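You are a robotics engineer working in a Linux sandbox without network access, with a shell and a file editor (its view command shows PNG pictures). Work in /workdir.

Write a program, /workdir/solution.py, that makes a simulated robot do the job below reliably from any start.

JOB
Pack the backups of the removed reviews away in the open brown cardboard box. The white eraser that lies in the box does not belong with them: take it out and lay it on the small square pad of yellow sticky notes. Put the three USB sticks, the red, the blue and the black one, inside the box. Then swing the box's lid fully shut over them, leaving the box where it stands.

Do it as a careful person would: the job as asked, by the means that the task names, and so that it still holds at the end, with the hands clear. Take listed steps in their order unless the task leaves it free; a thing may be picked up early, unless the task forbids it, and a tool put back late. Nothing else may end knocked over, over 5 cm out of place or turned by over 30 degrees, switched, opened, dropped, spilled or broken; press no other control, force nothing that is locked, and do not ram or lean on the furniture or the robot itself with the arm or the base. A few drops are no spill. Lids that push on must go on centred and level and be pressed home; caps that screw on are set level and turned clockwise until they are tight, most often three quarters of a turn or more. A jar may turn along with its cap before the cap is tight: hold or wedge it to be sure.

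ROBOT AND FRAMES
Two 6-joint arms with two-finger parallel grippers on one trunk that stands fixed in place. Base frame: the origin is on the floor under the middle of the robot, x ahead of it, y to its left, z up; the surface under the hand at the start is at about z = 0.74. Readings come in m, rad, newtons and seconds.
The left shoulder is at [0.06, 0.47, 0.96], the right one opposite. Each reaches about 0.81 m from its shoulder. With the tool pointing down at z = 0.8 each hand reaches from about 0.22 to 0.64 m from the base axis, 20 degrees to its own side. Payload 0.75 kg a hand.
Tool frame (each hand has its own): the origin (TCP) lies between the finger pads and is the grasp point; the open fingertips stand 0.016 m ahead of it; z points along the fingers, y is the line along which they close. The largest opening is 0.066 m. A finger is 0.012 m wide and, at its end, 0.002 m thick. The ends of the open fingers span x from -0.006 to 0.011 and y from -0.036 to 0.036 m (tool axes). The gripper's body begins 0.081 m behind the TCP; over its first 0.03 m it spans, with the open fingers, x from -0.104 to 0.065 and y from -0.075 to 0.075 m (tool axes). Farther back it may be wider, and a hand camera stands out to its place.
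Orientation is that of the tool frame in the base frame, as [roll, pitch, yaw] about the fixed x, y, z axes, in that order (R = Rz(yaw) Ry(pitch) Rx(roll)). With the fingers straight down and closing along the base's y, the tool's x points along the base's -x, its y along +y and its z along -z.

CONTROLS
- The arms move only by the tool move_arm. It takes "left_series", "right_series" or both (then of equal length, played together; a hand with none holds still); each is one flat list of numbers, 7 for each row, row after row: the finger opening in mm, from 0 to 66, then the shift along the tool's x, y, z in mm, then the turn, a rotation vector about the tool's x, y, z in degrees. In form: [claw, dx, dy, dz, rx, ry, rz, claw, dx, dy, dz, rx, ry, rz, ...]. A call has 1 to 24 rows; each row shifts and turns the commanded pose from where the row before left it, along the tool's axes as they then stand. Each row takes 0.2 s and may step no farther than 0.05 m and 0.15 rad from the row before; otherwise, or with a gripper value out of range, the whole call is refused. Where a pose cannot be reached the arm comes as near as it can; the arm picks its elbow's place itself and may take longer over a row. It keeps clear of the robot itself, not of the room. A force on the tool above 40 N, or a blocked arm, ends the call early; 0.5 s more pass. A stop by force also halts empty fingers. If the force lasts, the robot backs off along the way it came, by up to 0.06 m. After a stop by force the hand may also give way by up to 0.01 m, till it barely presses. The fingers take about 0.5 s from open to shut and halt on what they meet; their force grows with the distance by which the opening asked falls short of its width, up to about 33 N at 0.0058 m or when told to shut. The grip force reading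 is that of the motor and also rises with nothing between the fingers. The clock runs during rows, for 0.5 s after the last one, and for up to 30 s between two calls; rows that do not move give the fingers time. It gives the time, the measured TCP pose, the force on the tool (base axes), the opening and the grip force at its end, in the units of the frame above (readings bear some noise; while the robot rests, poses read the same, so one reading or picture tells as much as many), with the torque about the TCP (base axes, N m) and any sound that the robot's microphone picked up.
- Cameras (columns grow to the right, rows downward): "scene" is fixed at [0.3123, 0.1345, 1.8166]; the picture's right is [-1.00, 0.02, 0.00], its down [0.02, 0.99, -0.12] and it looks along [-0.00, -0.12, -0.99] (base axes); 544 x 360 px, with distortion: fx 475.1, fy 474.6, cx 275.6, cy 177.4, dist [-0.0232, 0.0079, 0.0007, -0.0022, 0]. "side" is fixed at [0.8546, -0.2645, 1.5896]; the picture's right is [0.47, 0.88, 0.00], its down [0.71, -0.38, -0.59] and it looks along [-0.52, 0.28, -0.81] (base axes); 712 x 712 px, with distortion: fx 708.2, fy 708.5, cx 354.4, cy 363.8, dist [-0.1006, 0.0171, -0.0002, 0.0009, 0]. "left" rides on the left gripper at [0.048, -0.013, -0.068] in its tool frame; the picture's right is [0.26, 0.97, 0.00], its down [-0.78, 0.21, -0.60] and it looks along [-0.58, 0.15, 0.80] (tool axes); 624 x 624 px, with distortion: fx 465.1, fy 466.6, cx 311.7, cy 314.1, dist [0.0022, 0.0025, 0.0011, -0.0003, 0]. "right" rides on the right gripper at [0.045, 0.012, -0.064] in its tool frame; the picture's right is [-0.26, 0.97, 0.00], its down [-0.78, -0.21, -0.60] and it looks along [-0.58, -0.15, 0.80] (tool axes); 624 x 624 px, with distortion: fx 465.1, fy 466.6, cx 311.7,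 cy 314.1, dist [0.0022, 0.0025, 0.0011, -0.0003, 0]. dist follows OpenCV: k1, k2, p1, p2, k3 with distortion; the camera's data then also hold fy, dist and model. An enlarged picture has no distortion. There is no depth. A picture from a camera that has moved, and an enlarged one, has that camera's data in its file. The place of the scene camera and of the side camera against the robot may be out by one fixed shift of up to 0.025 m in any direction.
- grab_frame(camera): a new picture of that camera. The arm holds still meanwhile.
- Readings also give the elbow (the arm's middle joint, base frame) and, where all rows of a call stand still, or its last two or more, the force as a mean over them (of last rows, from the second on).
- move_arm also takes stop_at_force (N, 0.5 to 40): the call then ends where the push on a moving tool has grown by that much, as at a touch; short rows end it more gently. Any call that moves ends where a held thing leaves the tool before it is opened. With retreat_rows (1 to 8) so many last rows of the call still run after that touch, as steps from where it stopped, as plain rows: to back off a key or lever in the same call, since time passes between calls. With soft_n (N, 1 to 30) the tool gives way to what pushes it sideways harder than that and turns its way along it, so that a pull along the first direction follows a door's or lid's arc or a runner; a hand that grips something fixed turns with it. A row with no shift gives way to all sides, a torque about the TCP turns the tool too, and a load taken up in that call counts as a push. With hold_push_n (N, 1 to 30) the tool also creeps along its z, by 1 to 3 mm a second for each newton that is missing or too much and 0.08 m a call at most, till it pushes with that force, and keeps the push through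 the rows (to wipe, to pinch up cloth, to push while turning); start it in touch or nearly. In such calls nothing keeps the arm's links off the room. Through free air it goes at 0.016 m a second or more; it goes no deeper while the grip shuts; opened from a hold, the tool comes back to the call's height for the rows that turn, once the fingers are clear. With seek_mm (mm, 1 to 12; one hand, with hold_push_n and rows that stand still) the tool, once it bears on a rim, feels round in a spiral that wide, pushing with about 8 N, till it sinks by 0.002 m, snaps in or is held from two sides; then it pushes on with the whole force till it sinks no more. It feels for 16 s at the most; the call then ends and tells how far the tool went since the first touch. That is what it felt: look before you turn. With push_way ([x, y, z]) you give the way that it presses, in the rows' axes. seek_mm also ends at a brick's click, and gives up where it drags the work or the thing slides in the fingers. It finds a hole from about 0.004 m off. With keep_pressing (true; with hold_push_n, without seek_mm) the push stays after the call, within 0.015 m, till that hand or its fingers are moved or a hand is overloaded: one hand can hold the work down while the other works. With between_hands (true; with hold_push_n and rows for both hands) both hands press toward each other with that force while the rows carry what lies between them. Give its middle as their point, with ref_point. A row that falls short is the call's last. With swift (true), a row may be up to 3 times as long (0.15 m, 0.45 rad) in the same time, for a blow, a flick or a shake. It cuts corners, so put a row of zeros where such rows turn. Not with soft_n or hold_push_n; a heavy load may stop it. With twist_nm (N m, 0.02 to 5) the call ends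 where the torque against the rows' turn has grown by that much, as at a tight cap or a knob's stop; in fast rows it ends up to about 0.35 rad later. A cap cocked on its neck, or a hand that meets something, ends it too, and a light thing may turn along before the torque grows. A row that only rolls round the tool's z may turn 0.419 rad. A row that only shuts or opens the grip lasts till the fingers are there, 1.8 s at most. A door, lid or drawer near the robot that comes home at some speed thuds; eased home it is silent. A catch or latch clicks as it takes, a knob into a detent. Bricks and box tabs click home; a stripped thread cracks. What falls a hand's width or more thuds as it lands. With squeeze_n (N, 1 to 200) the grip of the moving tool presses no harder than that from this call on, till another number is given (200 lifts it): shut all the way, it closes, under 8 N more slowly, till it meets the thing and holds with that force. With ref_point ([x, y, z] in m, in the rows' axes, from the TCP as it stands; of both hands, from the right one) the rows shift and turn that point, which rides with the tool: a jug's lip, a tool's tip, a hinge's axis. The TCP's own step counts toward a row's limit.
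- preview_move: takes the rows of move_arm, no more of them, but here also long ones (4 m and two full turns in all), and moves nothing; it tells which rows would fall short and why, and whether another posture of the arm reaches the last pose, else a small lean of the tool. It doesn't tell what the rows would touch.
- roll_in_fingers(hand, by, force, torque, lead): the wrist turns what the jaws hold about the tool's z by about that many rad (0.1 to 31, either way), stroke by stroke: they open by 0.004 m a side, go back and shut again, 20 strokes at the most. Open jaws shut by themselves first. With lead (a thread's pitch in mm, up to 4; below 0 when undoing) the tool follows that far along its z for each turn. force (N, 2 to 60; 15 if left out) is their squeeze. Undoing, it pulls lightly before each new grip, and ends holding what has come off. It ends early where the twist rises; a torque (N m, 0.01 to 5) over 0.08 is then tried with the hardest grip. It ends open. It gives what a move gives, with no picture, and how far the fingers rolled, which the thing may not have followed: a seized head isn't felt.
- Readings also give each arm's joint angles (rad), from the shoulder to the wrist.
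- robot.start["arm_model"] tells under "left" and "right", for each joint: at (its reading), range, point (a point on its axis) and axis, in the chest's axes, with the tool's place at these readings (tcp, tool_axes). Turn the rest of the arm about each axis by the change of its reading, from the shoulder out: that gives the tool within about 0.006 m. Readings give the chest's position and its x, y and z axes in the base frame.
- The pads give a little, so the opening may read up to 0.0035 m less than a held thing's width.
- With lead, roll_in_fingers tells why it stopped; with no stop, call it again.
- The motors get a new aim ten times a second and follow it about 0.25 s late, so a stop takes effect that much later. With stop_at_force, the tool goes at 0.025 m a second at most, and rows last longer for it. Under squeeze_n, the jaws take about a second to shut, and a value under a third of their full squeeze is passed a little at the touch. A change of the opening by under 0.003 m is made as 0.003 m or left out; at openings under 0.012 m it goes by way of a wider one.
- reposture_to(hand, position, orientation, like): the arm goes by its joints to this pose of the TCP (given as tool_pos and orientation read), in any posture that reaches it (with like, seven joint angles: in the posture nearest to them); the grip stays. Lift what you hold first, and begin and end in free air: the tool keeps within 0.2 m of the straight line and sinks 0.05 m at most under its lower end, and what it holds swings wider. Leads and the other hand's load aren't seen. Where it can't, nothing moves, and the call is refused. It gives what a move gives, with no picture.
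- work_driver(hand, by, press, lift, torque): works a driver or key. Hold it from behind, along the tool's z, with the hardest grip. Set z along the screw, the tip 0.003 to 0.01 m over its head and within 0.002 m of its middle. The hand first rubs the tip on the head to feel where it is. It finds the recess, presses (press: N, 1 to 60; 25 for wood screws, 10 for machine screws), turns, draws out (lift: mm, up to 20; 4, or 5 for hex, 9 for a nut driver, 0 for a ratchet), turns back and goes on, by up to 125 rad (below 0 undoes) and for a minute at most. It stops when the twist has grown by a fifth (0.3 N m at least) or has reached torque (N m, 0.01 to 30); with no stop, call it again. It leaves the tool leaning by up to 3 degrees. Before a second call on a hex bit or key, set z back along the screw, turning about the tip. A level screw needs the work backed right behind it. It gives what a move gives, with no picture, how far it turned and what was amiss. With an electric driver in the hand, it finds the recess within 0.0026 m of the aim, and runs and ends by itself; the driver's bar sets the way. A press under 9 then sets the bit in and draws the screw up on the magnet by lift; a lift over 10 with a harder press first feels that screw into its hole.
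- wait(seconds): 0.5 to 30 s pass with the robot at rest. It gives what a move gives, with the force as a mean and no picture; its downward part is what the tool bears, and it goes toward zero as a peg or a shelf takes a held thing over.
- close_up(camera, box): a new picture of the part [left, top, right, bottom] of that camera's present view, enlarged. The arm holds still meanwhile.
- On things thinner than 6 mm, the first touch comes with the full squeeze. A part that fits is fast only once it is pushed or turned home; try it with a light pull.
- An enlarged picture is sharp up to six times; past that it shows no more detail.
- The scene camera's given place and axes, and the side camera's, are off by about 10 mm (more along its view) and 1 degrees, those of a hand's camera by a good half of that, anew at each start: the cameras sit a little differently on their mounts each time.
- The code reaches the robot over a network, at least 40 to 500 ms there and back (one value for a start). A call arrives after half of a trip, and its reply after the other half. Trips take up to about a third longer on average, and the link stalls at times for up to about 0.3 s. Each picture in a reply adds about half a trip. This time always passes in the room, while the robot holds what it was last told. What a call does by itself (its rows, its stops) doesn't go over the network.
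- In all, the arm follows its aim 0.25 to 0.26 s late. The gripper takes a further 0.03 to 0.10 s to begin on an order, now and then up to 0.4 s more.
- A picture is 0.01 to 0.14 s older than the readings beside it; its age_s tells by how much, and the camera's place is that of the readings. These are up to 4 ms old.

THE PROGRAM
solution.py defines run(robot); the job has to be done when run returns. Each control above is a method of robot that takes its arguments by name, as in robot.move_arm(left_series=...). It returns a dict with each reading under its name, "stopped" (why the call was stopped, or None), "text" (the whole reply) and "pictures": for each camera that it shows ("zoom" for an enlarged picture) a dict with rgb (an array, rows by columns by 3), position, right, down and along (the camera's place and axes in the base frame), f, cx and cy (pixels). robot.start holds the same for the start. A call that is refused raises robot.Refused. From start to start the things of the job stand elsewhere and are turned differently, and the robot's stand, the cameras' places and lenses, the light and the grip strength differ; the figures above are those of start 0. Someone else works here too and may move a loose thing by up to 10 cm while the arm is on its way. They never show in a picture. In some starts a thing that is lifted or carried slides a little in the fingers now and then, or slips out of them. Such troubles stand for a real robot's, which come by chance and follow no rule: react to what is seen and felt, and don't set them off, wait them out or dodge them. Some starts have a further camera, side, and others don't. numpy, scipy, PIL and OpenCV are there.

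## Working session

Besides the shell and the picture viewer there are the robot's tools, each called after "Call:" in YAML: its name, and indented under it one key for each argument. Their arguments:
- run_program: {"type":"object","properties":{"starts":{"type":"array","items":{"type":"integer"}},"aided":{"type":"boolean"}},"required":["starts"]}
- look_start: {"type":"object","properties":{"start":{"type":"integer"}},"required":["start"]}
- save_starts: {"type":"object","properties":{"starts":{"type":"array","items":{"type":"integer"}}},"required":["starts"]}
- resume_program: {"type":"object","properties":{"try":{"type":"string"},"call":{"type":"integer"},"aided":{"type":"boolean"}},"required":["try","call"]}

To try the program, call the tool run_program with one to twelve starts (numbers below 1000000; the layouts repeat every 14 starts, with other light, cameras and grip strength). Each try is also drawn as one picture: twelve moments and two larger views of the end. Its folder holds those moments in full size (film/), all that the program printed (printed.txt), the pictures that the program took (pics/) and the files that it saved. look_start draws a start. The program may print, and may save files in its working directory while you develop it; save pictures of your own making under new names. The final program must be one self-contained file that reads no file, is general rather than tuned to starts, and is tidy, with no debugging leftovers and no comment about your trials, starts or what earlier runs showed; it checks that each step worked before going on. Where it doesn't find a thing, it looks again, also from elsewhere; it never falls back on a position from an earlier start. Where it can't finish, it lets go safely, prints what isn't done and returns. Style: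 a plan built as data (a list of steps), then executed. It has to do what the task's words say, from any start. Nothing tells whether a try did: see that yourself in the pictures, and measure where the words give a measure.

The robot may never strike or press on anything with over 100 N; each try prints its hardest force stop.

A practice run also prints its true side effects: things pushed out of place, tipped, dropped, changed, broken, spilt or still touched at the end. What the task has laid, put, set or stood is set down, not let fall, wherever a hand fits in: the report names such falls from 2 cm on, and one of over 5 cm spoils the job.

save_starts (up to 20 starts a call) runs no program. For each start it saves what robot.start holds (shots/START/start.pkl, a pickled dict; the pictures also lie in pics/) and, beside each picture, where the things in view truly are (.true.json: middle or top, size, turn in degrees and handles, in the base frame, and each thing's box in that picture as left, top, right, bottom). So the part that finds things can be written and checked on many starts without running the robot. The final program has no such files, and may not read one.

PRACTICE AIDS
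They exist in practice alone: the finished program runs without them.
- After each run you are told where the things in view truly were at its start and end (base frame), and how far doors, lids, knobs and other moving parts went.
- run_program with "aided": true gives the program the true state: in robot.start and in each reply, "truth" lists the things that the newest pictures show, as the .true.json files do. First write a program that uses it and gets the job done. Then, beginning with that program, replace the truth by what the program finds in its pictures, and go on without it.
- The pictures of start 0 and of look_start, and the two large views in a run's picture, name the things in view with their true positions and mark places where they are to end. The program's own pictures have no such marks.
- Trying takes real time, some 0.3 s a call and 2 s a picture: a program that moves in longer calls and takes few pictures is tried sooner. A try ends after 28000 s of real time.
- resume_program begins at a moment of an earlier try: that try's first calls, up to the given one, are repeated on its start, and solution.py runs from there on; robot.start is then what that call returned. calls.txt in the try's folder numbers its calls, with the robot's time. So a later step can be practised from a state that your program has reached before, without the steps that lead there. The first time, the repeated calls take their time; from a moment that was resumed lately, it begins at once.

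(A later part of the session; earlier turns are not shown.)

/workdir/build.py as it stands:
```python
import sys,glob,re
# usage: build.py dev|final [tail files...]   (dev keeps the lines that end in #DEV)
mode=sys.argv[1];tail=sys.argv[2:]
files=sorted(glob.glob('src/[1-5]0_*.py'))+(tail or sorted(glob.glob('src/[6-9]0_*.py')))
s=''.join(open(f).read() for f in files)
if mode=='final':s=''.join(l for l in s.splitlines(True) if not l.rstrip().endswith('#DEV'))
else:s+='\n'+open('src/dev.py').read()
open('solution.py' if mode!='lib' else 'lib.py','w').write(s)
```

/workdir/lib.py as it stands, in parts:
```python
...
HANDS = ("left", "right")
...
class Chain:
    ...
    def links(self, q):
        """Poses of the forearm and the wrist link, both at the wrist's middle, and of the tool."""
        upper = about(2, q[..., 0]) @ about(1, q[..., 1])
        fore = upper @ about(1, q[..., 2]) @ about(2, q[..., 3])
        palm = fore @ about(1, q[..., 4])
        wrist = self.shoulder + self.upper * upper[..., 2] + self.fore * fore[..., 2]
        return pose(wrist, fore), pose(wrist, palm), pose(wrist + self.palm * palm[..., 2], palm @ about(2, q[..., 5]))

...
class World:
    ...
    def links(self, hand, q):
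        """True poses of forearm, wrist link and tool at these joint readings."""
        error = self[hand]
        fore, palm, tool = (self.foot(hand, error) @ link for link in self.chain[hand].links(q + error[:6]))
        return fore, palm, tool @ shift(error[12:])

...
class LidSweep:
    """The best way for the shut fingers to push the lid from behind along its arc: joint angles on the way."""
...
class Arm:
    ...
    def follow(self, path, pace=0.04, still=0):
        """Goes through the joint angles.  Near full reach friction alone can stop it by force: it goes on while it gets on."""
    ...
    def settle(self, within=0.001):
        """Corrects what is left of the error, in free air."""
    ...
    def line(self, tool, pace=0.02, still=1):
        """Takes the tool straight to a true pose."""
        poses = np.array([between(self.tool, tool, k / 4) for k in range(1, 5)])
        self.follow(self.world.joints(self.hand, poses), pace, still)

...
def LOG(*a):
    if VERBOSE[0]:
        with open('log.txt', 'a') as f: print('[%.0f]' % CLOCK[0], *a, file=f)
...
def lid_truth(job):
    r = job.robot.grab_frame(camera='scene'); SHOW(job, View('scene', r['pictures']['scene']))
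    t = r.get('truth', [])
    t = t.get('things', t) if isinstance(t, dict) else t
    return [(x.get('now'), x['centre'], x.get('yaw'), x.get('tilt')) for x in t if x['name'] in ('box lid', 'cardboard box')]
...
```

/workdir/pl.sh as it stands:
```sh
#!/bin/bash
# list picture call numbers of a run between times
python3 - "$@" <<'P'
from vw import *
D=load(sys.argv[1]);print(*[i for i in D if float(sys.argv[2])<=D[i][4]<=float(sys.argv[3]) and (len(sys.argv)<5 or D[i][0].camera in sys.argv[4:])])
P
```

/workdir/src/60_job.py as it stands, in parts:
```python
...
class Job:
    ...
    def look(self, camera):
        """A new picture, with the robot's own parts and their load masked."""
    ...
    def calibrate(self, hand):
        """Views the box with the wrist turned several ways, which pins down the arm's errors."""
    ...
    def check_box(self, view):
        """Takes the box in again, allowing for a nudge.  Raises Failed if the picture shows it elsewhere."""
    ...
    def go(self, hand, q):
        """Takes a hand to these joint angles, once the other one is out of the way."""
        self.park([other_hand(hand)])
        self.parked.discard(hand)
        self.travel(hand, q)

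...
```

Call:
run_program:
  starts: [1,3,4,5,8,10,12,13]
  aided: true

```text
start 1: the program ran to its end; ended at 475 s after 245 calls; force stops 0; side effects: none; picture: runs/021_start1/film.png
truly, at the start (base frame, m): eraser middle [0.421, 0.015, 0.75], turned -175.0 degrees; sticky notes middle [0.401, 0.319, 0.745], turned 17.0 degrees; usb stick middle [0.41, 0.182, 0.744], turned -172.0 degrees; cardboard box middle [0.46, 0.007, 0.777], turned 169.0 degrees; usb stick middle [0.318, -0.097, 0.744], turned 2.0 degrees; usb stick middle [0.47, -0.145, 0.744], turned 21.0 degrees; box lid middle [0.444, -0.075, 0.888], turned to 105.0 degrees (shut 0.0, open 110.0)
truly, at the end (base frame, m): eraser middle [0.405, 0.32, 0.756], turned 8.0 degrees; sticky notes middle [0.401, 0.319, 0.745], turned 17.0 degrees; usb stick middle [0.422, 0.024, 0.748], turned -103.0 degrees; cardboard box middle [0.464, 0.007, 0.777], turned 169.0 degrees; usb stick middle [0.504, 0.018, 0.748], turned 42.0 degrees; usb stick middle [0.458, 0.021, 0.748], turned 79.0 degrees; box lid middle [0.466, 0.017, 0.815], turned to -0.0 degrees (shut 0.0, open 110.0)
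truly, parts that move: box lid turns from 0 (shut) to 110 (open) degrees: 105 at the start, -0 to 105.2 on the way, -0 at the end; down arrow key slides from 0 (shut) to 1 (open) mm: -0 at the start, -0 to -0 on the way, -0 at the end; right arrow key slides from 0 (shut) to 1 (open) mm: -0 at the start, -0 to -0 on the way, -0 at the end; up arrow key slides from 0 (shut) to 1 (open) mm: -0 at the start, -0 to -0 on the way, -0 at the end; right shift key slides from 0 (shut) to 1 (open) mm: -0 at the start, -0 to -0 on the way, -0 at the end; quote key slides from 0 (shut) to 1 (open) mm: -0 at the start, -0 to -0 on the way, -0 at the end; enter key slides from 0 (shut) to 1 (open) mm: -0 at the start, -0 to -0 on the way, -0 at the end; mouse back button slides from 0 (shut) to 1 (open) mm: -0 at the start, -0 to -0 on the way, -0 at the end
INJECTED drop of eraser 1.0 [0.407  0.3251 0.827 ]
lay the eraser on the pad: the held thing left the tool
INJECTED drop of black stick 1.0 [0.4532 0.0048 0.8585]
put the black stick in the box: the held thing left the tool
Done: the eraser is on the pad, the sticks are in the box and the lid is shut.

start 3: the program ran to its end; ended at 408 s after 239 calls; force stops 0; side effects: spare eraser white tipped; picture: runs/021_start3/film.png
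truly, at the start (base frame, m): eraser middle [0.41, 0.091, 0.75], turned 110.0 degrees; sticky notes middle [0.48, 0.316, 0.745], turned -149.0 degrees; usb stick middle [0.337, 0.268, 0.744], turned -52.0 degrees; cardboard box middle [0.413, 0.051, 0.777], turned 94.0 degrees; usb stick middle [0.343, -0.141, 0.744], turned 132.0 degrees; usb stick middle [0.518, -0.199, 0.744], turned -140.0 degrees; box lid middle [0.33, 0.045, 0.888], turned to 105.0 degrees (shut 0.0, open 110.0)
truly, at the end (base frame, m): eraser middle [0.482, 0.319, 0.756], turned 116.0 degrees; sticky notes middle [0.48, 0.316, 0.745], turned -149.0 degrees; usb stick middle [0.413, 0.051, 0.748], turned -175.0 degrees; cardboard box middle [0.414, 0.051, 0.777], turned 94.0 degrees; usb stick middle [0.424, 0.085, 0.748], turned 3.0 degrees; usb stick middle [0.428, 0.027, 0.748], turned -177.0 degrees; box lid middle [0.423, 0.052, 0.815], turned to -0.0 degrees (shut 0.0, open 110.0)
truly, parts that move: box lid turns from 0 (shut) to 110 (open) degrees: 105 at the start, -0 to 105.1 on the way, -0 at the end; down arrow key slides from 0 (shut) to 1 (open) mm: -0 at the start, -0 to -0 on the way, -0 at the end; right arrow key slides from 0 (shut) to 1 (open) mm: -0 at the start, -0 to -0 on the way, -0 at the end; up arrow key slides from 0 (shut) to 1 (open) mm: -0 at the start, -0 to -0 on the way, -0 at the end; right shift key slides from 0 (shut) to 1 (open) mm: -0 at the start, -0 to -0 on the way, -0 at the end; quote key slides from 0 (shut) to 1 (open) mm: -0 at the start, -0 to -0 on the way, -0 at the end; enter key slides from 0 (shut) to 1 (open) mm: -0 at the start, -0 to -0 on the way, -0 at the end; letter d key slides from 0 (shut) to 1 (open) mm: -0 at the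 start, -0 to -0 on the way, -0 at the end
lay the eraser on the pad: the eraser lies 0.07 m from where it was
INJECTED drop of eraser 0.6 [0.4671 0.1788 0.864 ]
lay the eraser on the pad: the held thing left the tool
INJECTED drop of blue stick 0.0 [ 0.3336 -0.1431  0.8286]
put the blue stick in the box: the held thing left the tool
Done: the eraser is on the pad, the sticks are in the box and the lid is shut.

start 4: the program ran to its end; ended at 435 s after 227 calls; force stops 0; side effects: none; picture: runs/021_start4/film.png
truly, at the start (base frame, m): eraser middle [0.454, 0.045, 0.75], turned 130.0 degrees; sticky notes middle [0.454, 0.236, 0.745], turned -88.0 degrees; usb stick middle [0.283, 0.201, 0.744], turned 49.0 degrees; cardboard box middle [0.47, 0.008, 0.777], turned 114.0 degrees; usb stick middle [0.284, -0.125, 0.744], turned 152.0 degrees; usb stick middle [0.436, -0.167, 0.744], turned -141.0 degrees; box lid middle [0.394, -0.025, 0.888], turned to 105.0 degrees (shut 0.0, open 110.0)
truly, at the end (base frame, m): eraser middle [0.455, 0.234, 0.756], turned -44.0 degrees; sticky notes middle [0.454, 0.236, 0.745], turned -88.0 degrees; usb stick middle [0.505, -0.017, 0.748], turned 52.0 degrees; cardboard box middle [0.469, 0.009, 0.777], turned 113.0 degrees; usb stick middle [0.495, 0.012, 0.748], turned 19.0 degrees; usb stick middle [0.481, 0.0, 0.757], turned -179.0 degrees; box lid middle [0.478, 0.012, 0.815], turned to -0.0 degrees (shut 0.0, open 110.0)
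truly, parts that move: box lid turns from 0 (shut) to 110 (open) degrees: 105 at the start, -0 to 106.4 on the way, -0 at the end; right arrow key slides from 0 (shut) to 1 (open) mm: -0 at the start, -0 to -0 on the way, -0 at the end; down arrow key slides from 0 (shut) to 1 (open) mm: -0 at the start, -0 to -0 on the way, -0 at the end; right shift key slides from 0 (shut) to 1 (open) mm: -0 at the start, -0 to -0 on the way, -0 at the end; up arrow key slides from 0 (shut) to 1 (open) mm: -0 at the start, -0 to -0 on the way, -0 at the end; mouse back button slides from 0 (shut) to 1 (open) mm: -0 at the start, -0 to -0 on the way, -0 at the end; enter key slides from 0 (shut) to 1 (open) mm: -0 at the start, -0 to -0 on the way, -0 at the end; quote key slides from 0 (shut) to 1 (open) mm: -0 at the start, -0 to -0 on the way, -0 at the end
INJECTED drop of eraser 0.75 [0.4658 0.1893 0.8521]
lay the eraser on the pad: the held thing left the tool
INJECTED drop of black stick 0.0 [ 0.4381 -0.1736  0.826 ]
put the black stick in the box: the held thing left the tool
Done: the eraser is on the pad, the sticks are in the box and the lid is shut.

start 5: the program ran to its end; ended at 429 s after 237 calls; force stops 0; side effects: spare eraser white was dropped, not set down; picture: runs/021_start5/film.png
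truly, at the start (base frame, m): eraser middle [0.478, 0.051, 0.75], turned 36.0 degrees; sticky notes middle [0.46, 0.35, 0.745], turned -43.0 degrees; usb stick middle [0.257, 0.258, 0.744], turned -107.0 degrees; cardboard box middle [0.44, 0.038, 0.777], turned 20.0 degrees; usb stick middle [0.432, -0.098, 0.744], turned -160.0 degrees; usb stick middle [0.406, -0.238, 0.744], turned -138.0 degrees; box lid middle [0.412, 0.116, 0.888], turned to 105.0 degrees (shut 0.0, open 110.0)
truly, at the end (base frame, m): eraser middle [0.461, 0.349, 0.756], turned -55.0 degrees; sticky notes middle [0.46, 0.35, 0.745], turned -43.0 degrees; usb stick middle [0.447, 0.038, 0.748], turned 133.0 degrees; cardboard box middle [0.439, 0.035, 0.777], turned 20.0 degrees; usb stick middle [0.462, 0.057, 0.755], turned -118.0 degrees; usb stick middle [0.413, 0.027, 0.748], turned 109.0 degrees; box lid middle [0.442, 0.027, 0.815], turned to -0.0 degrees (shut 0.0, open 110.0)
truly, parts that move: box lid turns from 0 (shut) to 110 (open) degrees: 105 at the start, -0 to 105.4 on the way, -0 at the end; down arrow key slides from 0 (shut) to 1 (open) mm: -0 at the start, -0 to -0 on the way, -0 at the end; right arrow key slides from 0 (shut) to 1 (open) mm: -0 at the start, -0 to -0 on the way, -0 at the end; up arrow key slides from 0 (shut) to 1 (open) mm: -0 at the start, -0 to -0 on the way, -0 at the end; right shift key slides from 0 (shut) to 1 (open) mm: -0 at the start, -0 to -0 on the way, -0 at the end; quote key slides from 0 (shut) to 1 (open) mm: -0 at the start, -0 to -0 on the way, -0 at the end; enter key slides from 0 (shut) to 1 (open) mm: -0 at the start, -0 to -0 on the way, -0 at the end; left bracket key slides from 0 (shut) to 1 (open) mm: -0 at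 the start, -0 to -0 on the way, -0 at the end
INJECTED drop of eraser 0.75 [0.4453 0.3304 0.9129]
lay the eraser on the pad: the held thing left the tool
INJECTED drop of red stick 0.3 [0.3722 0.2096 0.978 ]
put the red stick in the box: the held thing left the tool
Done: the eraser is on the pad, the sticks are in the box and the lid is shut.

start 8: the program ran to its end; ended at 485 s after 276 calls; force stops 0; side effects: none; picture: runs/021_start8/film.png
truly, at the start (base frame, m): eraser middle [0.447, 0.052, 0.75], turned -73.0 degrees; sticky notes middle [0.547, 0.26, 0.745], turned -64.0 degrees; usb stick middle [0.478, 0.363, 0.744], turned 165.0 degrees; cardboard box middle [0.446, 0.092, 0.777], turned -89.0 degrees; usb stick middle [0.39, -0.166, 0.744], turned -3.0 degrees; usb stick middle [0.471, -0.053, 0.744], turned -58.0 degrees; box lid middle [0.529, 0.093, 0.888], turned to 105.0 degrees (shut 0.0, open 110.0)
truly, at the end (base frame, m): eraser middle [0.548, 0.26, 0.756], turned 104.0 degrees; sticky notes middle [0.547, 0.26, 0.745], turned -64.0 degrees; usb stick middle [0.444, 0.057, 0.748], turned 1.0 degrees; cardboard box middle [0.448, 0.092, 0.777], turned -89.0 degrees; usb stick middle [0.429, 0.128, 0.748], turned 179.0 degrees; usb stick middle [0.455, 0.092, 0.748], turned 2.0 degrees; box lid middle [0.438, 0.092, 0.815], turned to -0.0 degrees (shut 0.0, open 110.0)
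truly, parts that move: box lid turns from 0 (shut) to 110 (open) degrees: 105 at the start, -0 to 105.2 on the way, -0 at the end; right arrow key slides from 0 (shut) to 1 (open) mm: -0 at the start, -0 to -0 on the way, -0 at the end; mouse back button slides from 0 (shut) to 1 (open) mm: -0 at the start, -0 to -0 on the way, -0 at the end; down arrow key slides from 0 (shut) to 1 (open) mm: -0 at the start, -0 to -0 on the way, -0 at the end; right shift key slides from 0 (shut) to 1 (open) mm: -0 at the start, -0 to -0 on the way, -0 at the end; mouse forward button slides from 0 (shut) to 1 (open) mm: -0 at the start, -0 to -0 on the way, -0 at the end; up arrow key slides from 0 (shut) to 1 (open) mm: -0 at the start, -0 to -0 on the way, -0 at the end; enter key slides from 0 (shut) to 1 (open) mm: -0 at the start, -0 to -0 on the way, -0 at the end
lay the eraser on the pad: the eraser lies 0.07 m from where it was
INJECTED drop of eraser 1.0 [0.5412 0.2696 0.8266]
lay the eraser on the pad: the held thing left the tool
INJECTED drop of blue stick 0.6 [ 0.3598 -0.0982  0.8267]
put the blue stick in the box: the held thing left the tool
Done: the eraser is on the pad, the sticks are in the box and the lid is shut.

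start 10: the program ran to its end; ended at 469 s after 275 calls; force stops 0; side effects: none; picture: runs/021_start10/film.png
truly, at the start (base frame, m): eraser middle [0.474, 0.077, 0.75], turned -5.0 degrees; sticky notes middle [0.498, 0.294, 0.745], turned 162.0 degrees; usb stick middle [0.31, 0.263, 0.744], turned -86.0 degrees; cardboard box middle [0.437, 0.091, 0.777], turned -21.0 degrees; usb stick middle [0.311, -0.246, 0.744], turned -45.0 degrees; usb stick middle [0.463, -0.261, 0.744], turned 68.0 degrees; box lid middle [0.467, 0.168, 0.888], turned to 105.0 degrees (shut 0.0, open 110.0)
truly, at the end (base frame, m): eraser middle [0.5, 0.281, 0.756], turned -94.0 degrees; sticky notes middle [0.5, 0.279, 0.745], turned 161.0 degrees; cardboard box middle [0.441, 0.089, 0.777], turned -21.0 degrees; usb stick middle [0.477, 0.065, 0.748], turned 101.0 degrees; usb stick middle [0.44, 0.085, 0.748], turned 69.0 degrees; box lid middle [0.438, 0.08, 0.815], turned to -0.0 degrees (shut 0.0, open 110.0)
truly, parts that move: box lid turns from 0 (shut) to 110 (open) degrees: 105 at the start, -0 to 105.4 on the way, -0 at the end; down arrow key slides from 0 (shut) to 1 (open) mm: -0 at the start, -0 to -0 on the way, -0 at the end; right arrow key slides from 0 (shut) to 1 (open) mm: -0 at the start, -0 to -0 on the way, -0 at the end; up arrow key slides from 0 (shut) to 1 (open) mm: -0 at the start, -0 to -0 on the way, -0 at the end; right shift key slides from 0 (shut) to 1 (open) mm: -0 at the start, -0 to -0 on the way, -0 at the end; quote key slides from 0 (shut) to 1 (open) mm: -0 at the start, -0 to -0 on the way, -0 at the end; enter key slides from 0 (shut) to 1 (open) mm: -0 at the start, -0 to -0 on the way, -0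 at the end; mouse back button slides from 0 (shut) to 1 (open) mm: -0 at the start, -0 to -0 on the way, -0 at the end
INJECTED drop of eraser 1.0 [0.502  0.293  0.8291]
lay the eraser on the pad: the held thing left the tool
INJECTED drop of blue stick 1.0 [ 0.3521 -0.0323  0.8141]
put the blue stick in the box: the held thing left the tool
put the blue stick in the box: the blue stick is not under the hand
Done: the eraser is on the pad, the sticks are in the box and the lid is shut.

start 12: the program ran to its end; ended at 596 s after 320 calls; force stops 0; side effects: none; picture: runs/021_start12/film.png
truly, at the start (base frame, m): eraser middle [0.483, 0.12, 0.75], turned 25.0 degrees; sticky notes middle [0.465, 0.317, 0.745], turned -48.0 degrees; usb stick middle [0.284, 0.253, 0.744], turned 7.0 degrees; cardboard box middle [0.443, 0.114, 0.777], turned 9.0 degrees; usb stick middle [0.337, -0.271, 0.744], turned 117.0 degrees; usb stick middle [0.473, -0.239, 0.744], turned 53.0 degrees; box lid middle [0.43, 0.196, 0.888], turned to 105.0 degrees (shut 0.0, open 110.0)
truly, at the end (base frame, m): eraser middle [0.46, 0.312, 0.756], turned -59.0 degrees; sticky notes middle [0.458, 0.312, 0.745], turned -46.0 degrees; usb stick middle [0.444, 0.106, 0.748], turned -82.0 degrees; cardboard box middle [0.444, 0.113, 0.777], turned 9.0 degrees; usb stick middle [0.482, 0.118, 0.753], turned 99.0 degrees; usb stick middle [0.412, 0.089, 0.748], turned -82.0 degrees; box lid middle [0.445, 0.104, 0.815], turned to -0.0 degrees (shut 0.0, open 110.0)
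truly, parts that move: box lid turns from 0 (shut) to 110 (open) degrees: 105 at the start, -0 to 105.2 on the way, -0 at the end; down arrow key slides from 0 (shut) to 1 (open) mm: -0 at the start, -0 to -0 on the way, -0 at the end; right arrow key slides from 0 (shut) to 1 (open) mm: -0 at the start, -0 to -0 on the way, -0 at the end; up arrow key slides from 0 (shut) to 1 (open) mm: -0 at the start, -0 to -0 on the way, -0 at the end; right shift key slides from 0 (shut) to 1 (open) mm: -0 at the start, -0 to -0 on the way, -0 at the end; mouse back button slides from 0 (shut) to 1 (open) mm: -0 at the start, -0 to -0 on the way, -0 at the end; quote key slides from 0 (shut) to 1 (open) mm: -0 at the start, -0 to -0 on the way, -0 at the end; enter key slides from 0 (shut) to 1 (open) mm: -0 at the start, -0 to -0 on the way, -0 at the end
INJECTED drop of eraser 1.0 [0.4671 0.3155 0.8309]
lay the eraser on the pad: the held thing left the tool
put the blue stick in the box: the blue stick lies 0.02 m from where it was
INJECTED drop of blue stick 0.6 [ 0.3761 -0.1825  0.8445]
put the blue stick in the box: the held thing left the tool
put the blue stick in the box: the blue stick lies 0.02 m from where it was
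put the black stick in the box: the black stick lies 0.02 m from where it was
Done: the eraser is on the pad, the sticks are in the box and the lid is shut.

start 13: the program ran to its end; ended at 438 s after 229 calls; force stops 0; side effects: none; picture: runs/021_start13/film.png
truly, at the start (base frame, m): eraser middle [0.315, 0.029, 0.75], turned -167.0 degrees; sticky notes middle [0.399, 0.373, 0.745], turned 56.0 degrees; usb stick middle [0.288, 0.2, 0.744], turned -30.0 degrees; cardboard box middle [0.355, 0.027, 0.777], turned 177.0 degrees; usb stick middle [0.246, -0.245, 0.744], turned 36.0 degrees; usb stick middle [0.425, -0.084, 0.744], turned 137.0 degrees; box lid middle [0.351, -0.056, 0.888], turned to 105.0 degrees (shut 0.0, open 110.0)
truly, at the end (base frame, m): eraser middle [0.401, 0.372, 0.756], turned -66.0 degrees; sticky notes middle [0.399, 0.373, 0.745], turned 56.0 degrees; usb stick middle [0.323, 0.051, 0.748], turned 89.0 degrees; cardboard box middle [0.36, 0.025, 0.777], turned 177.0 degrees; usb stick middle [0.398, 0.016, 0.748], turned 122.0 degrees; usb stick middle [0.364, 0.008, 0.748], turned -57.0 degrees; box lid middle [0.361, 0.035, 0.815], turned to -0.0 degrees (shut 0.0, open 110.0); index card middle [0.54, -0.49, 0.74], turned -6.0 degrees
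truly, parts that move: box lid turns from 0 (shut) to 110 (open) degrees: 105 at the start, -0 to 106.4 on the way, -0 at the end; down arrow key slides from 0 (shut) to 1 (open) mm: -0 at the start, -0 to -0 on the way, -0 at the end; right arrow key slides from 0 (shut) to 1 (open) mm: -0 at the start, -0 to -0 on the way, -0 at the end; up arrow key slides from 0 (shut) to 1 (open) mm: -0 at the start, -0 to -0 on the way, -0 at the end; right shift key slides from 0 (shut) to 1 (open) mm: -0 at the start, -0 to -0 on the way, -0 at the end; quote key slides from 0 (shut) to 1 (open) mm: -0 at the start, -0 to -0 on the way, -0 at the end; enter key slides from 0 (shut) to 1 (open) mm: -0 at the start, -0 to -0 on the way, -0 at the end; control key slides from 0 (shut) to 1 (open) mm: -0 at the start, -0 to -0 on the way, -0 at the end
INJECTED drop of eraser 0.75 [0.4173 0.2114 0.85  ]
lay the eraser on the pad: the held thing left the tool
INJECTED drop of red stick 0.3 [0.3292 0.1568 0.8614]
put the red stick in the box: the held thing left the tool
Done: the eraser is on the pad, the sticks are in the box and the lid is shut.
```

```bash
cd /workdir && grep -v "path\|settle\|fuse\|cover" runs/021_start10/log.txt | cut -c1-150 | awk '/===== choose/,0' | grep -v "touch\|route\|check box"; python3 vw.py runs/021_start10 v/a.png 4 440 $(./pl.sh runs/021_start10 135 500 left)
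```

```text
[113] ===== choose the sticks' places in the box
[113] ===== put the red stick in the box
[113] put red stick left box 1.092540884738217 [-0.2172  0.0003  0.     -0.0104  0.0697  0.0149  0.03    0.0009  0.0053] [0.0662 0.0512 0.026  1.    ]
[129] strayed 0.005923562523965046
[135] strayed 0.0003242868930536164
[144] down [-1.3  0.9  0.2] [-5.4  7.1 11.6]
[145] gripped 0.0171
[147] grip red stick 58 58 0.9 [ 0.0016 -0.0001 -0.0014  0.0051  0.0342 -0.0073]
[147] down [-0.0382 -0.0134 -1.5597  0.0014 -0.1126 -0.0001 -0.      0.    ] [0.0123 0.0287 0.0591 0.0037]
[162] grip red stick 58 56 0.2 [ 0.0001 -0.0001 -0.0001  0.0034  0.0179  0.0069]
[173] down [-0.  -0.5  1.4] [-12.7  15.    6.4]
[178] ===== put the blue stick in the box
[178] relay right 1.1 1.9 3.9 [ 0.355  -0.0328  2.0128  0.    ]
[198] mount right 111 [-0.0042  0.     -0.0037 -0.0036 -0.0019  0.0146]
[211] put blue stick right desk 1.06484457518216 [ 0.2308  0.0013 -0.      0.017  -0.0452 -0.0117  0.03    0.0006  0.0006] [0.225  0.3254 0.026  0.115
[219] strayed 0.012118134801745327
[224] strayed 0.0007226504700218717
[231] down [1.  2.2 0.6] [2.6 3.7 6.7]
[232] gripped 0.0171
[235] grip blue stick 45 46 0.5 [-0.0007  0.     -0.0011  0.0044 -0.0118  0.0065]
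[235] down [-0.085  -0.0324  1.9532 -0.0201 -0.0429 -0.     -0.      0.    ] [0.0257 0.0924 0.0601 1.    ]
[242] INJECTED drop of blue stick 1.0 [ 0.3521 -0.0323  0.8141]
[244] PROBLEM the held thing left the tool
[251] put blue stick left box 1.3225889315852024 [-0.3213  0.0013  0.      0.      0.073  -0.0193  0.03   -0.0011  0.004 ] [0.0245 0.0659 0.0566 0.071
[262] rough blue stick 0.00
[262] strayed None
[262] PROBLEM the blue stick is not under the hand
[270] put blue stick left box 8.95116005772013 [ 0.2848 -0.0083  0.0004  0.159  -0.4699  0.0483  0.03   -0.0034  0.0001] [0.0529 0.1038 0.0266 1.    ]
[282] strayed 0.004439608849433598
[292] strayed 0.0009510342184524354
[302] down [ 0.7 -0.5  2.4] [-16.2  23.8   5.8]
[303] gripped 0.0171
[306] grip blue stick 32 40 2.3 [ 0.001  -0.0002 -0.0024  0.0072  0.0799 -0.0025]
[306] down [ 0.045  -0.0135 -1.0326  0.2713  0.1491  0.0001  0.002   0.    ] [0.0124 0.0131 0.0494 0.0192]
[310] grip blue stick 32 39 0.7 [ 0.0007 -0.0002 -0.0015  0.0035  0.0154 -0.0033]
[319] down [ 0.4 -0.9  2.2] [-14.9  13.1   5. ]
[324] ===== put the black stick in the box
[324] relay right 0.6 1.8 3.3 [ 0.355  -0.034  -1.1887  0.    ]
[324] put black stick right desk 0.6329839803774922 [ 0.0545  0.      0.      0.      0.0978 -0.      0.03    0.      0.0001] [0.2247 0.3225 0.0688 1.
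[341] strayed 0.007968726812945172
[350] strayed 0.00019642463110734903
[359] down [1.3 0.1 0.6] [-6.3 -2.6  6.6]
[360] gripped 0.0171
[362] grip black stick 44 47 0.2 [-0.0013  0.      0.0001 -0.0007  0.0176  0.0056]
[362] down [-0.085  -0.0337 -1.186   0.0196  0.0278 -0.     -0.0001  0.    ] [0.0301 0.1238 0.0675 0.0624]
[368] grip black stick 41 48 0.5 [ 0.0002 -0.      0.0012  0.001  -0.0344 -0.0013]
[380] down [1.3 1.6 2.7] [-11.9 -16.6   7.6]
[384] put black stick left box 1.980399516033991 [-0.4961  0.0004 -0.     -0.0256 -0.0675  0.0198  0.03   -0.0026  0.0031] [0.0195 0.1095 0.0499 0.060
[397] strayed 0.0009331510317728065
[404] strayed 0.00023716980688725305
[407] down [ 1.1 -0.2  1.6] [-14.1  22.2   6.3]
[408] gripped 0.0171
[411] grip black stick 49 57 1.7 [ 0.0016 -0.0002 -0.0014  0.0063  0.0088 -0.0196]
[411] down [-0.0024 -0.0079 -1.5694  0.0814  0.0134 -0.0016  0.0021  0.    ] [0.0183 0.0207 0.0577 0.0095]
[415] grip black stick 52 57 0.3 [ 0.0005 -0.     -0.0007  0.0072 -0.0004  0.0009]
[425] down [ 1.6 -2.   1.8] [ 6.2 -6.9  7.3]
[430] ===== see that the three sticks are in the box
[434] ===== shut the lid
[434] lid left 1.1387503512976784 [-0.0016  0.1101  1.204   0.1977  0.3212 -0.0427  0.0902]
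[452] down [1.3 0.2 2.7] [ 10.  -10.2  13.5]
[460] lid 0.7133422576726159 0.4550501604789613
[464] lid 0.6019552716647136 0.35826133296927076
[464] ===== see that the eraser is on the pad
[466] ===== take the hands clear
```

View /workdir/runs/021_start10/film.png

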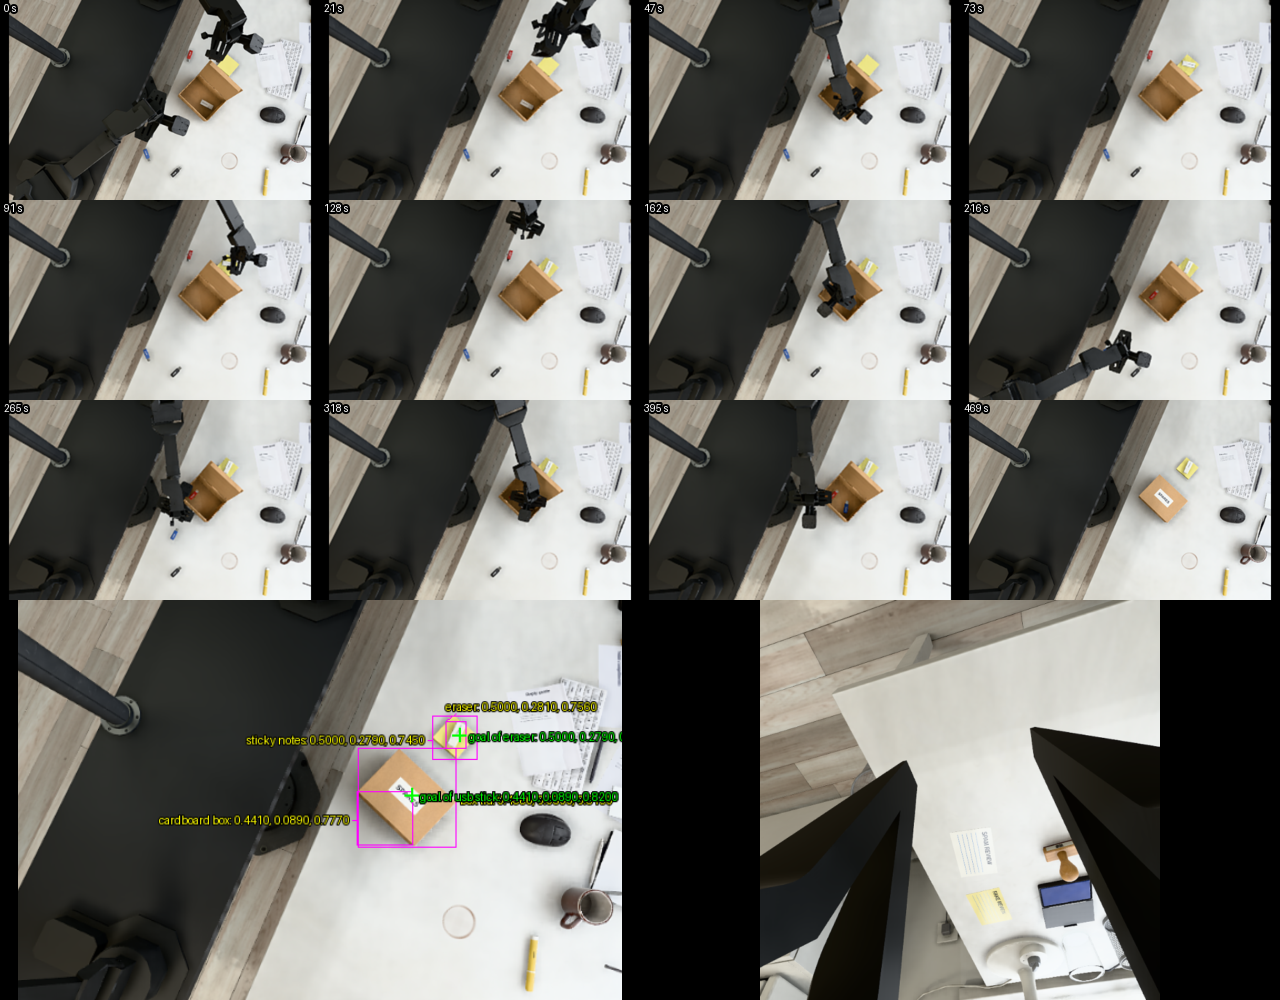

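```bash
cd /workdir && python3 build.py lib /dev/null; python3 vw.py runs/021_start10 v/a.png 3 460 $(./pl.sh runs/021_start10 429 436) $(./pl.sh runs/021_start10 250 263 left)
```

```text
(no output)
```

View /workdir/v/a.png

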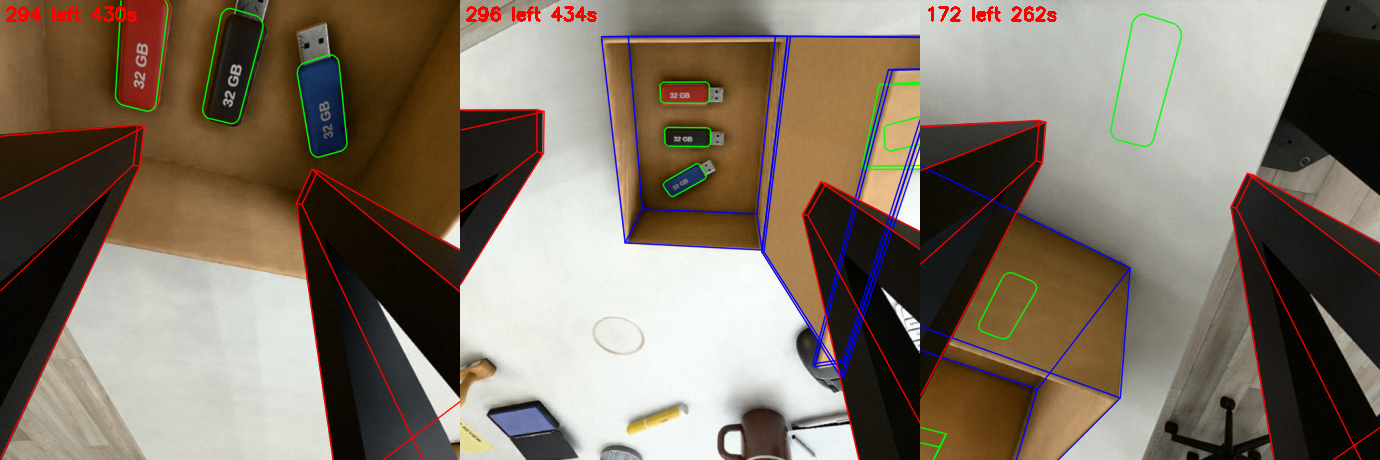

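```bash
cd /workdir && for r in 021_start5 020_start2 021_start8; do echo == $r; awk '/INJECTED drop of eraser/,/===== choose/' runs/$r/log.txt | grep -v "path\|settle\|fuse\|cover\|check box\|route" | cut -c1-150 | head -30; done; grep -h TEXT runs/01[79]_*/log.txt | cut -d' ' -f2- | sort | uniq -c
```

```text
== 021_start5
[95] INJECTED drop of eraser 0.75 [0.4453 0.3304 0.9129]
[96] TEXT ['heard: thud']
[98] PROBLEM the held thing left the tool
[104] put eraser left pad 3.7786250085826802 [-0.3188 -0.0111  0.0004 -0.0718 -0.0427 -0.0368  0.0216 -0.0026  0.001 ] [0.1131 0.0804 0.0665 0.0078]
[111] strayed 0.006420529050945237
[120] strayed 0.002271035444387128
[126] touch [-2.9  0.7 -1. ] [-3.2  1.9  5.8]
[126] down [-2.9  0.7 -1. ] [-3.2  1.9  5.8]
[128] gripped 0.0212
[130] grip eraser 26 64 8.5 [ 0.0062 -0.0002 -0.0036 -0.0036 -0.1278 -0.031 ]
[130] down [-0.      0.      1.3667  0.0012 -0.0002  0.      0.      0.    ] [0.1674 0.1343 0.0765 1.    ]
[133] grip eraser 35 57 2.5 [ 0.0009 -0.0001 -0.0025 -0.0003 -0.0104 -0.0185]
[142] touch [ 1.2 -0.8  1. ] [ 3.9 -1.3  4.7]
[142] down [ 1.2 -0.8  1. ] [ 3.9 -1.3  4.7]
[147] ===== choose the sticks' places in the box
== 020_start2
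[76] INJECTED drop of eraser 0.75 [0.4781 0.1835 0.8659]
[77] TEXT ['heard: thud']
[78] PROBLEM the held thing left the tool
[84] put eraser left pad 8.694559121749334 [-0.4893  0.0013 -0.     -0.0005  0.1229  0.0119  0.03    0.0008  0.    ] [ 0.0334  0.0437  0.0769 -0.0002]
[92] strayed 0.005119581276199328
[98] strayed 0.0007869858895632872
[104] touch [ 0.6 -1.   1.2] [-12.1   8.5   9.7]
[104] down [ 0.6 -1.   1.2] [-12.1   8.5   9.7]
[105] gripped 0.0208
[108] grip eraser 54 79 1.5 [-0.0003  0.0002 -0.0012  0.0042 -0.0215 -0.0195]
[108] down [ 0.0001  0.0001  1.051   0.     -0.0005  0.0021  0.0016  0.    ] [0.0407 0.0623 0.077  1.    ]
[110] grip eraser 61 79 0.0 [-0.      0.      0.0001 -0.0001 -0.0045  0.001 ]
[117] touch [ 1.4 -1.9  1.1] [-5.7  4.7  7.6]
[117] down [ 1.4 -1.9  1.1] [-5.7  4.7  7.6]
[122] ===== choose the sticks' places in the box
== 021_start8
[99] INJECTED drop of eraser 1.0 [0.5412 0.2696 0.8266]
[102] PROBLEM the held thing left the tool
[108] put eraser left pad 7.922469770972661 [-0.2284  0.0005 -0.      0.      0.0708  0.0116  0.03   -0.0002  0.0044] [0.055  0.044  0.0722 0.    ]
[115] strayed 0.0024062693495223992
[122] strayed 0.0008411727267536044
[125] touch [-0.8 -0.9 -0.6] [-11.3   5.5   5.2]
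[125] down [-0.8 -0.9 -0.6] [-11.3   5.5   5.2]
[126] gripped 0.0209
[129] grip eraser 65 70 2.4 [-0.0013 -0.0003 -0.0028  0.      0.0603 -0.0003]
[129] down [0.0001 0.0001 1.3736 0.0111 0.0086 0.0049 0.0045 0.    ] [0.0496 0.0442 0.0692 1.    ]
[131] grip eraser 61 70 0.0 [ 0.      0.     -0.      0.0007  0.001  -0.0013]
[138] touch [ 0.7 -0.4  1.9] [1.1 0.5 9. ]
[138] down [ 0.7 -0.4  1.9] [1.1 0.5 9. ]
[142] ===== choose the sticks' places in the box
     10 TEXT ['heard: thud']
```

```bash
cd /workdir && for r in runs/017_* runs/019_*; do echo -n "$r: "; awk '/===== shut the lid/,/===== see that the eraser/' $r/log.txt | grep "check box\|TEXT\|touch\| down" | cut -c1-46 | tr '\n' '|'; echo; done; grep -n "thud" runs/019_*/calls.txt | head -3 | cut -c1-300; tail -22 runs/019_start126/calls.txt | cut -c1-160
```

```text
runs/017_start100: [289] check box left True misfit 0.000|[299] TEXT ['heard: thud']|[301] touch [ 1.4 -2.3  4.6] [ 15.4 -18.2  -2.|[302] down [ 1.  -0.8  4.8] [ 16.6 -18.4  -1.1|
runs/017_start103: [312] check box left True misfit 0.000|[323] touch [ 0.7 -1.   3.4] [-0.7  1.9 10.4]|[323] down [ 0.7 -1.   3.4] [-0.7  1.9 10.4]|
runs/017_start106: [417] check box left True misfit 0.000|[426] TEXT ['heard: thud']|[428] touch [ 0.  -2.   3.4] [-12.8  13.3   5.|[428] down [ 0.  -2.   3.4] [-12.8  13.3   5. |
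runs/017_start107: [299] check box left True misfit 0.000|[309] TEXT ['heard: thud']|[310] touch [ 2.9 -1.7  3.9] [  7.7 -10.9  14.|[310] down [ 2.9 -1.7  3.9] [  7.7 -10.9  14.7|
runs/017_start110: [490] check box left True misfit 0.000|[498] TEXT ['heard: thud']|[500] touch [ 1.1 -3.2  4.4] [ 4.5 -3.5  9.7]|[501] down [ 1.  -3.1  4.4] [ 11.  -11.9  10.4|
runs/017_start111: [331] check box right True misfit 0.000|[341] TEXT ['heard: thud']|[341] touch [0.4 2.  3.5] [3.9 6.6 4.7]|[341] down [0.4 2.  3.5] [3.9 6.6 4.7]|
runs/017_start112: [305] check box left True misfit 0.004|[315] touch [ 0.1 -0.1  2.9] [-11.7  17.    3.|[315] down [ 0.1 -0.1  2.9] [-11.7  17.    3.9|
runs/017_start113: [306] check box right True misfit 0.000|[314] TEXT ['heard: thud']|[316] touch [0.5 3.3 4.8] [6.6 9.9 5. ]|[317] down [0.6 3.3 4.8] [12.3 18.2  5.3]|
runs/017_start115: [319] check box left True misfit 0.000|[328] touch [-0.5 -2.2  4.5] [-0.1 -1.9  8.3]|[329] down [-0.2 -2.3  4.2] [-8.9  7.9  9. ]|
runs/017_start119: [286] check box right True misfit 0.032|[296] TEXT ['heard: thud']|[297] touch [1.6 3.2 2.8] [ 5.6 10.3 10. ]|[297] down [1.6 3.2 2.8] [ 5.6 10.3 10. ]|
runs/017_start125: [330] check box right True misfit 0.000|[340] touch [1.  2.4 3.5] [3.7 6.2 7.2]|[340] down [1.  2.4 3.5] [3.7 6.2 7.2]|
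runs/017_start97: [596] check box right True misfit 0.000|[605] TEXT ['heard: thud']|[606] touch [ 1.1 -0.2  3.7] [-0.2 -1.2  7.5]|[606] down [ 1.1 -0.2  3.7] [-0.2 -1.2  7.5]|
runs/019_start126: [302] check box left True misfit 0.000|[313] touch [ 1.9 -0.1  3.4] [-6.1  9.8  6.4]|[313] down [ 1.9 -0.1  3.4] [-6.1  9.8  6.4]|
runs/019_start127: [356] check box right True misfit 0.034|[364] TEXT ['heard: thud']|[366] touch [1.3 1.5 5.6] [5.3 4.5 7.9]|[367] down [1.7 2.1 5.3] [ 3.2  4.2 10.5]|
runs/019_start128: [314] check box left True misfit 0.000|[323] touch [1.7 0.7 4.4] [-7.3  7.4  9.4]|[324] down [ 3.  -1.3  4.3] [ 1.8  0.1 11.4]|
runs/019_start129: [301] check box left True misfit 0.000|[311] touch [ 0.8 -0.1  4.4] [ 0.2 -1.1 10.6]|[312] down [ 1.  -0.1  4.2] [-6.7  6.4 11.6]|
runs/019_start130: [446] check box left True misfit 0.000|[456] touch [ 2.2 -1.2  3.4] [ 8.4 -8.4 10.2]|[456] down [ 2.2 -1.2  3.4] [ 8.4 -8.4 10.2]|
runs/019_start131: [349] check box left True misfit 0.000|[359] touch [ 2.3 -0.5  3. ] [ 3.1 -1.7 10.6]|[359] down [ 2.3 -0.5  3. ] [ 3.1 -1.7 10.6]|
runs/019_start132: [337] check box left True misfit 0.000|[347] TEXT ['heard: thud']|[348] touch [ 1.9 -0.6  3.6] [ 1.1 -0.3  6.5]|[348] down [ 1.9 -0.6  3.6] [ 1.1 -0.3  6.5]|
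154 281.0 s move_arm
155 281.1 s grab_frame
156 283.5 s move_arm
157 289.1 s move_arm
158 291.2 s move_arm
159 294.6 s move_arm
160 294.8 s grab_frame
161 300.6 s move_arm
162 302.4 s move_arm
163 302.5 s grab_frame
164 303.9 s move_arm
165 309.1 s move_arm
166 312.2 s move_arm
167 313.4 s move_arm
168 315.5 s move_arm
169 319.2 s move_arm
170 319.3 s grab_frame
171 323.2 s move_arm
172 323.3 s grab_frame
173 325.8 s move_arm
174 325.9 s grab_frame
175 329.1 s move_arm
```

```bash
cd /workdir && cat > src/x6.py <<'E'

def probe(self):
    world = self.world
    sweep = min((LidSweep(world, hand) for hand in HANDS), key=lambda sweep: sweep.cost + 3 * (sweep.hand not in self.calibrated))
    hand, arm = sweep.hand, self.arms[sweep.hand]
    if hand not in self.calibrated:
        self.calibrate(hand); sweep = LidSweep(world, hand)
    arm.opening = 0.0
    self.go(hand, sweep.behind); self.check_box(self.look(hand)); arm.settle(0.003)
    angles = np.degrees(np.linspace(world['box'][3], 0, len(sweep.arc)))
    out = []
    for a in [90, 70, 50, 40, 30, 24, 18, 14, 10, 7, 4, 2, 0]:
        k = np.interp(-a, -angles, np.arange(len(angles))); i = min(int(k), len(angles) - 2)
        arm.follow([sweep.arc[i] + (k - i) * (sweep.arc[i + 1] - sweep.arc[i])], 0.012 if a > 20 else 0.003)
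        now = [x[0] for x in lid_truth(self) if x[0] is not None]
        LOG('probe', a, now)
        out.append('%d:%s' % (a, now))
    print(*out)
    arm.line(world.links(hand, sweep.above)[2])
PLAN = [PLAN[0], ('probe', probe, ())]
E
python3 build.py dev src/60_job.py src/x6.py
```

```text
(no output)
```

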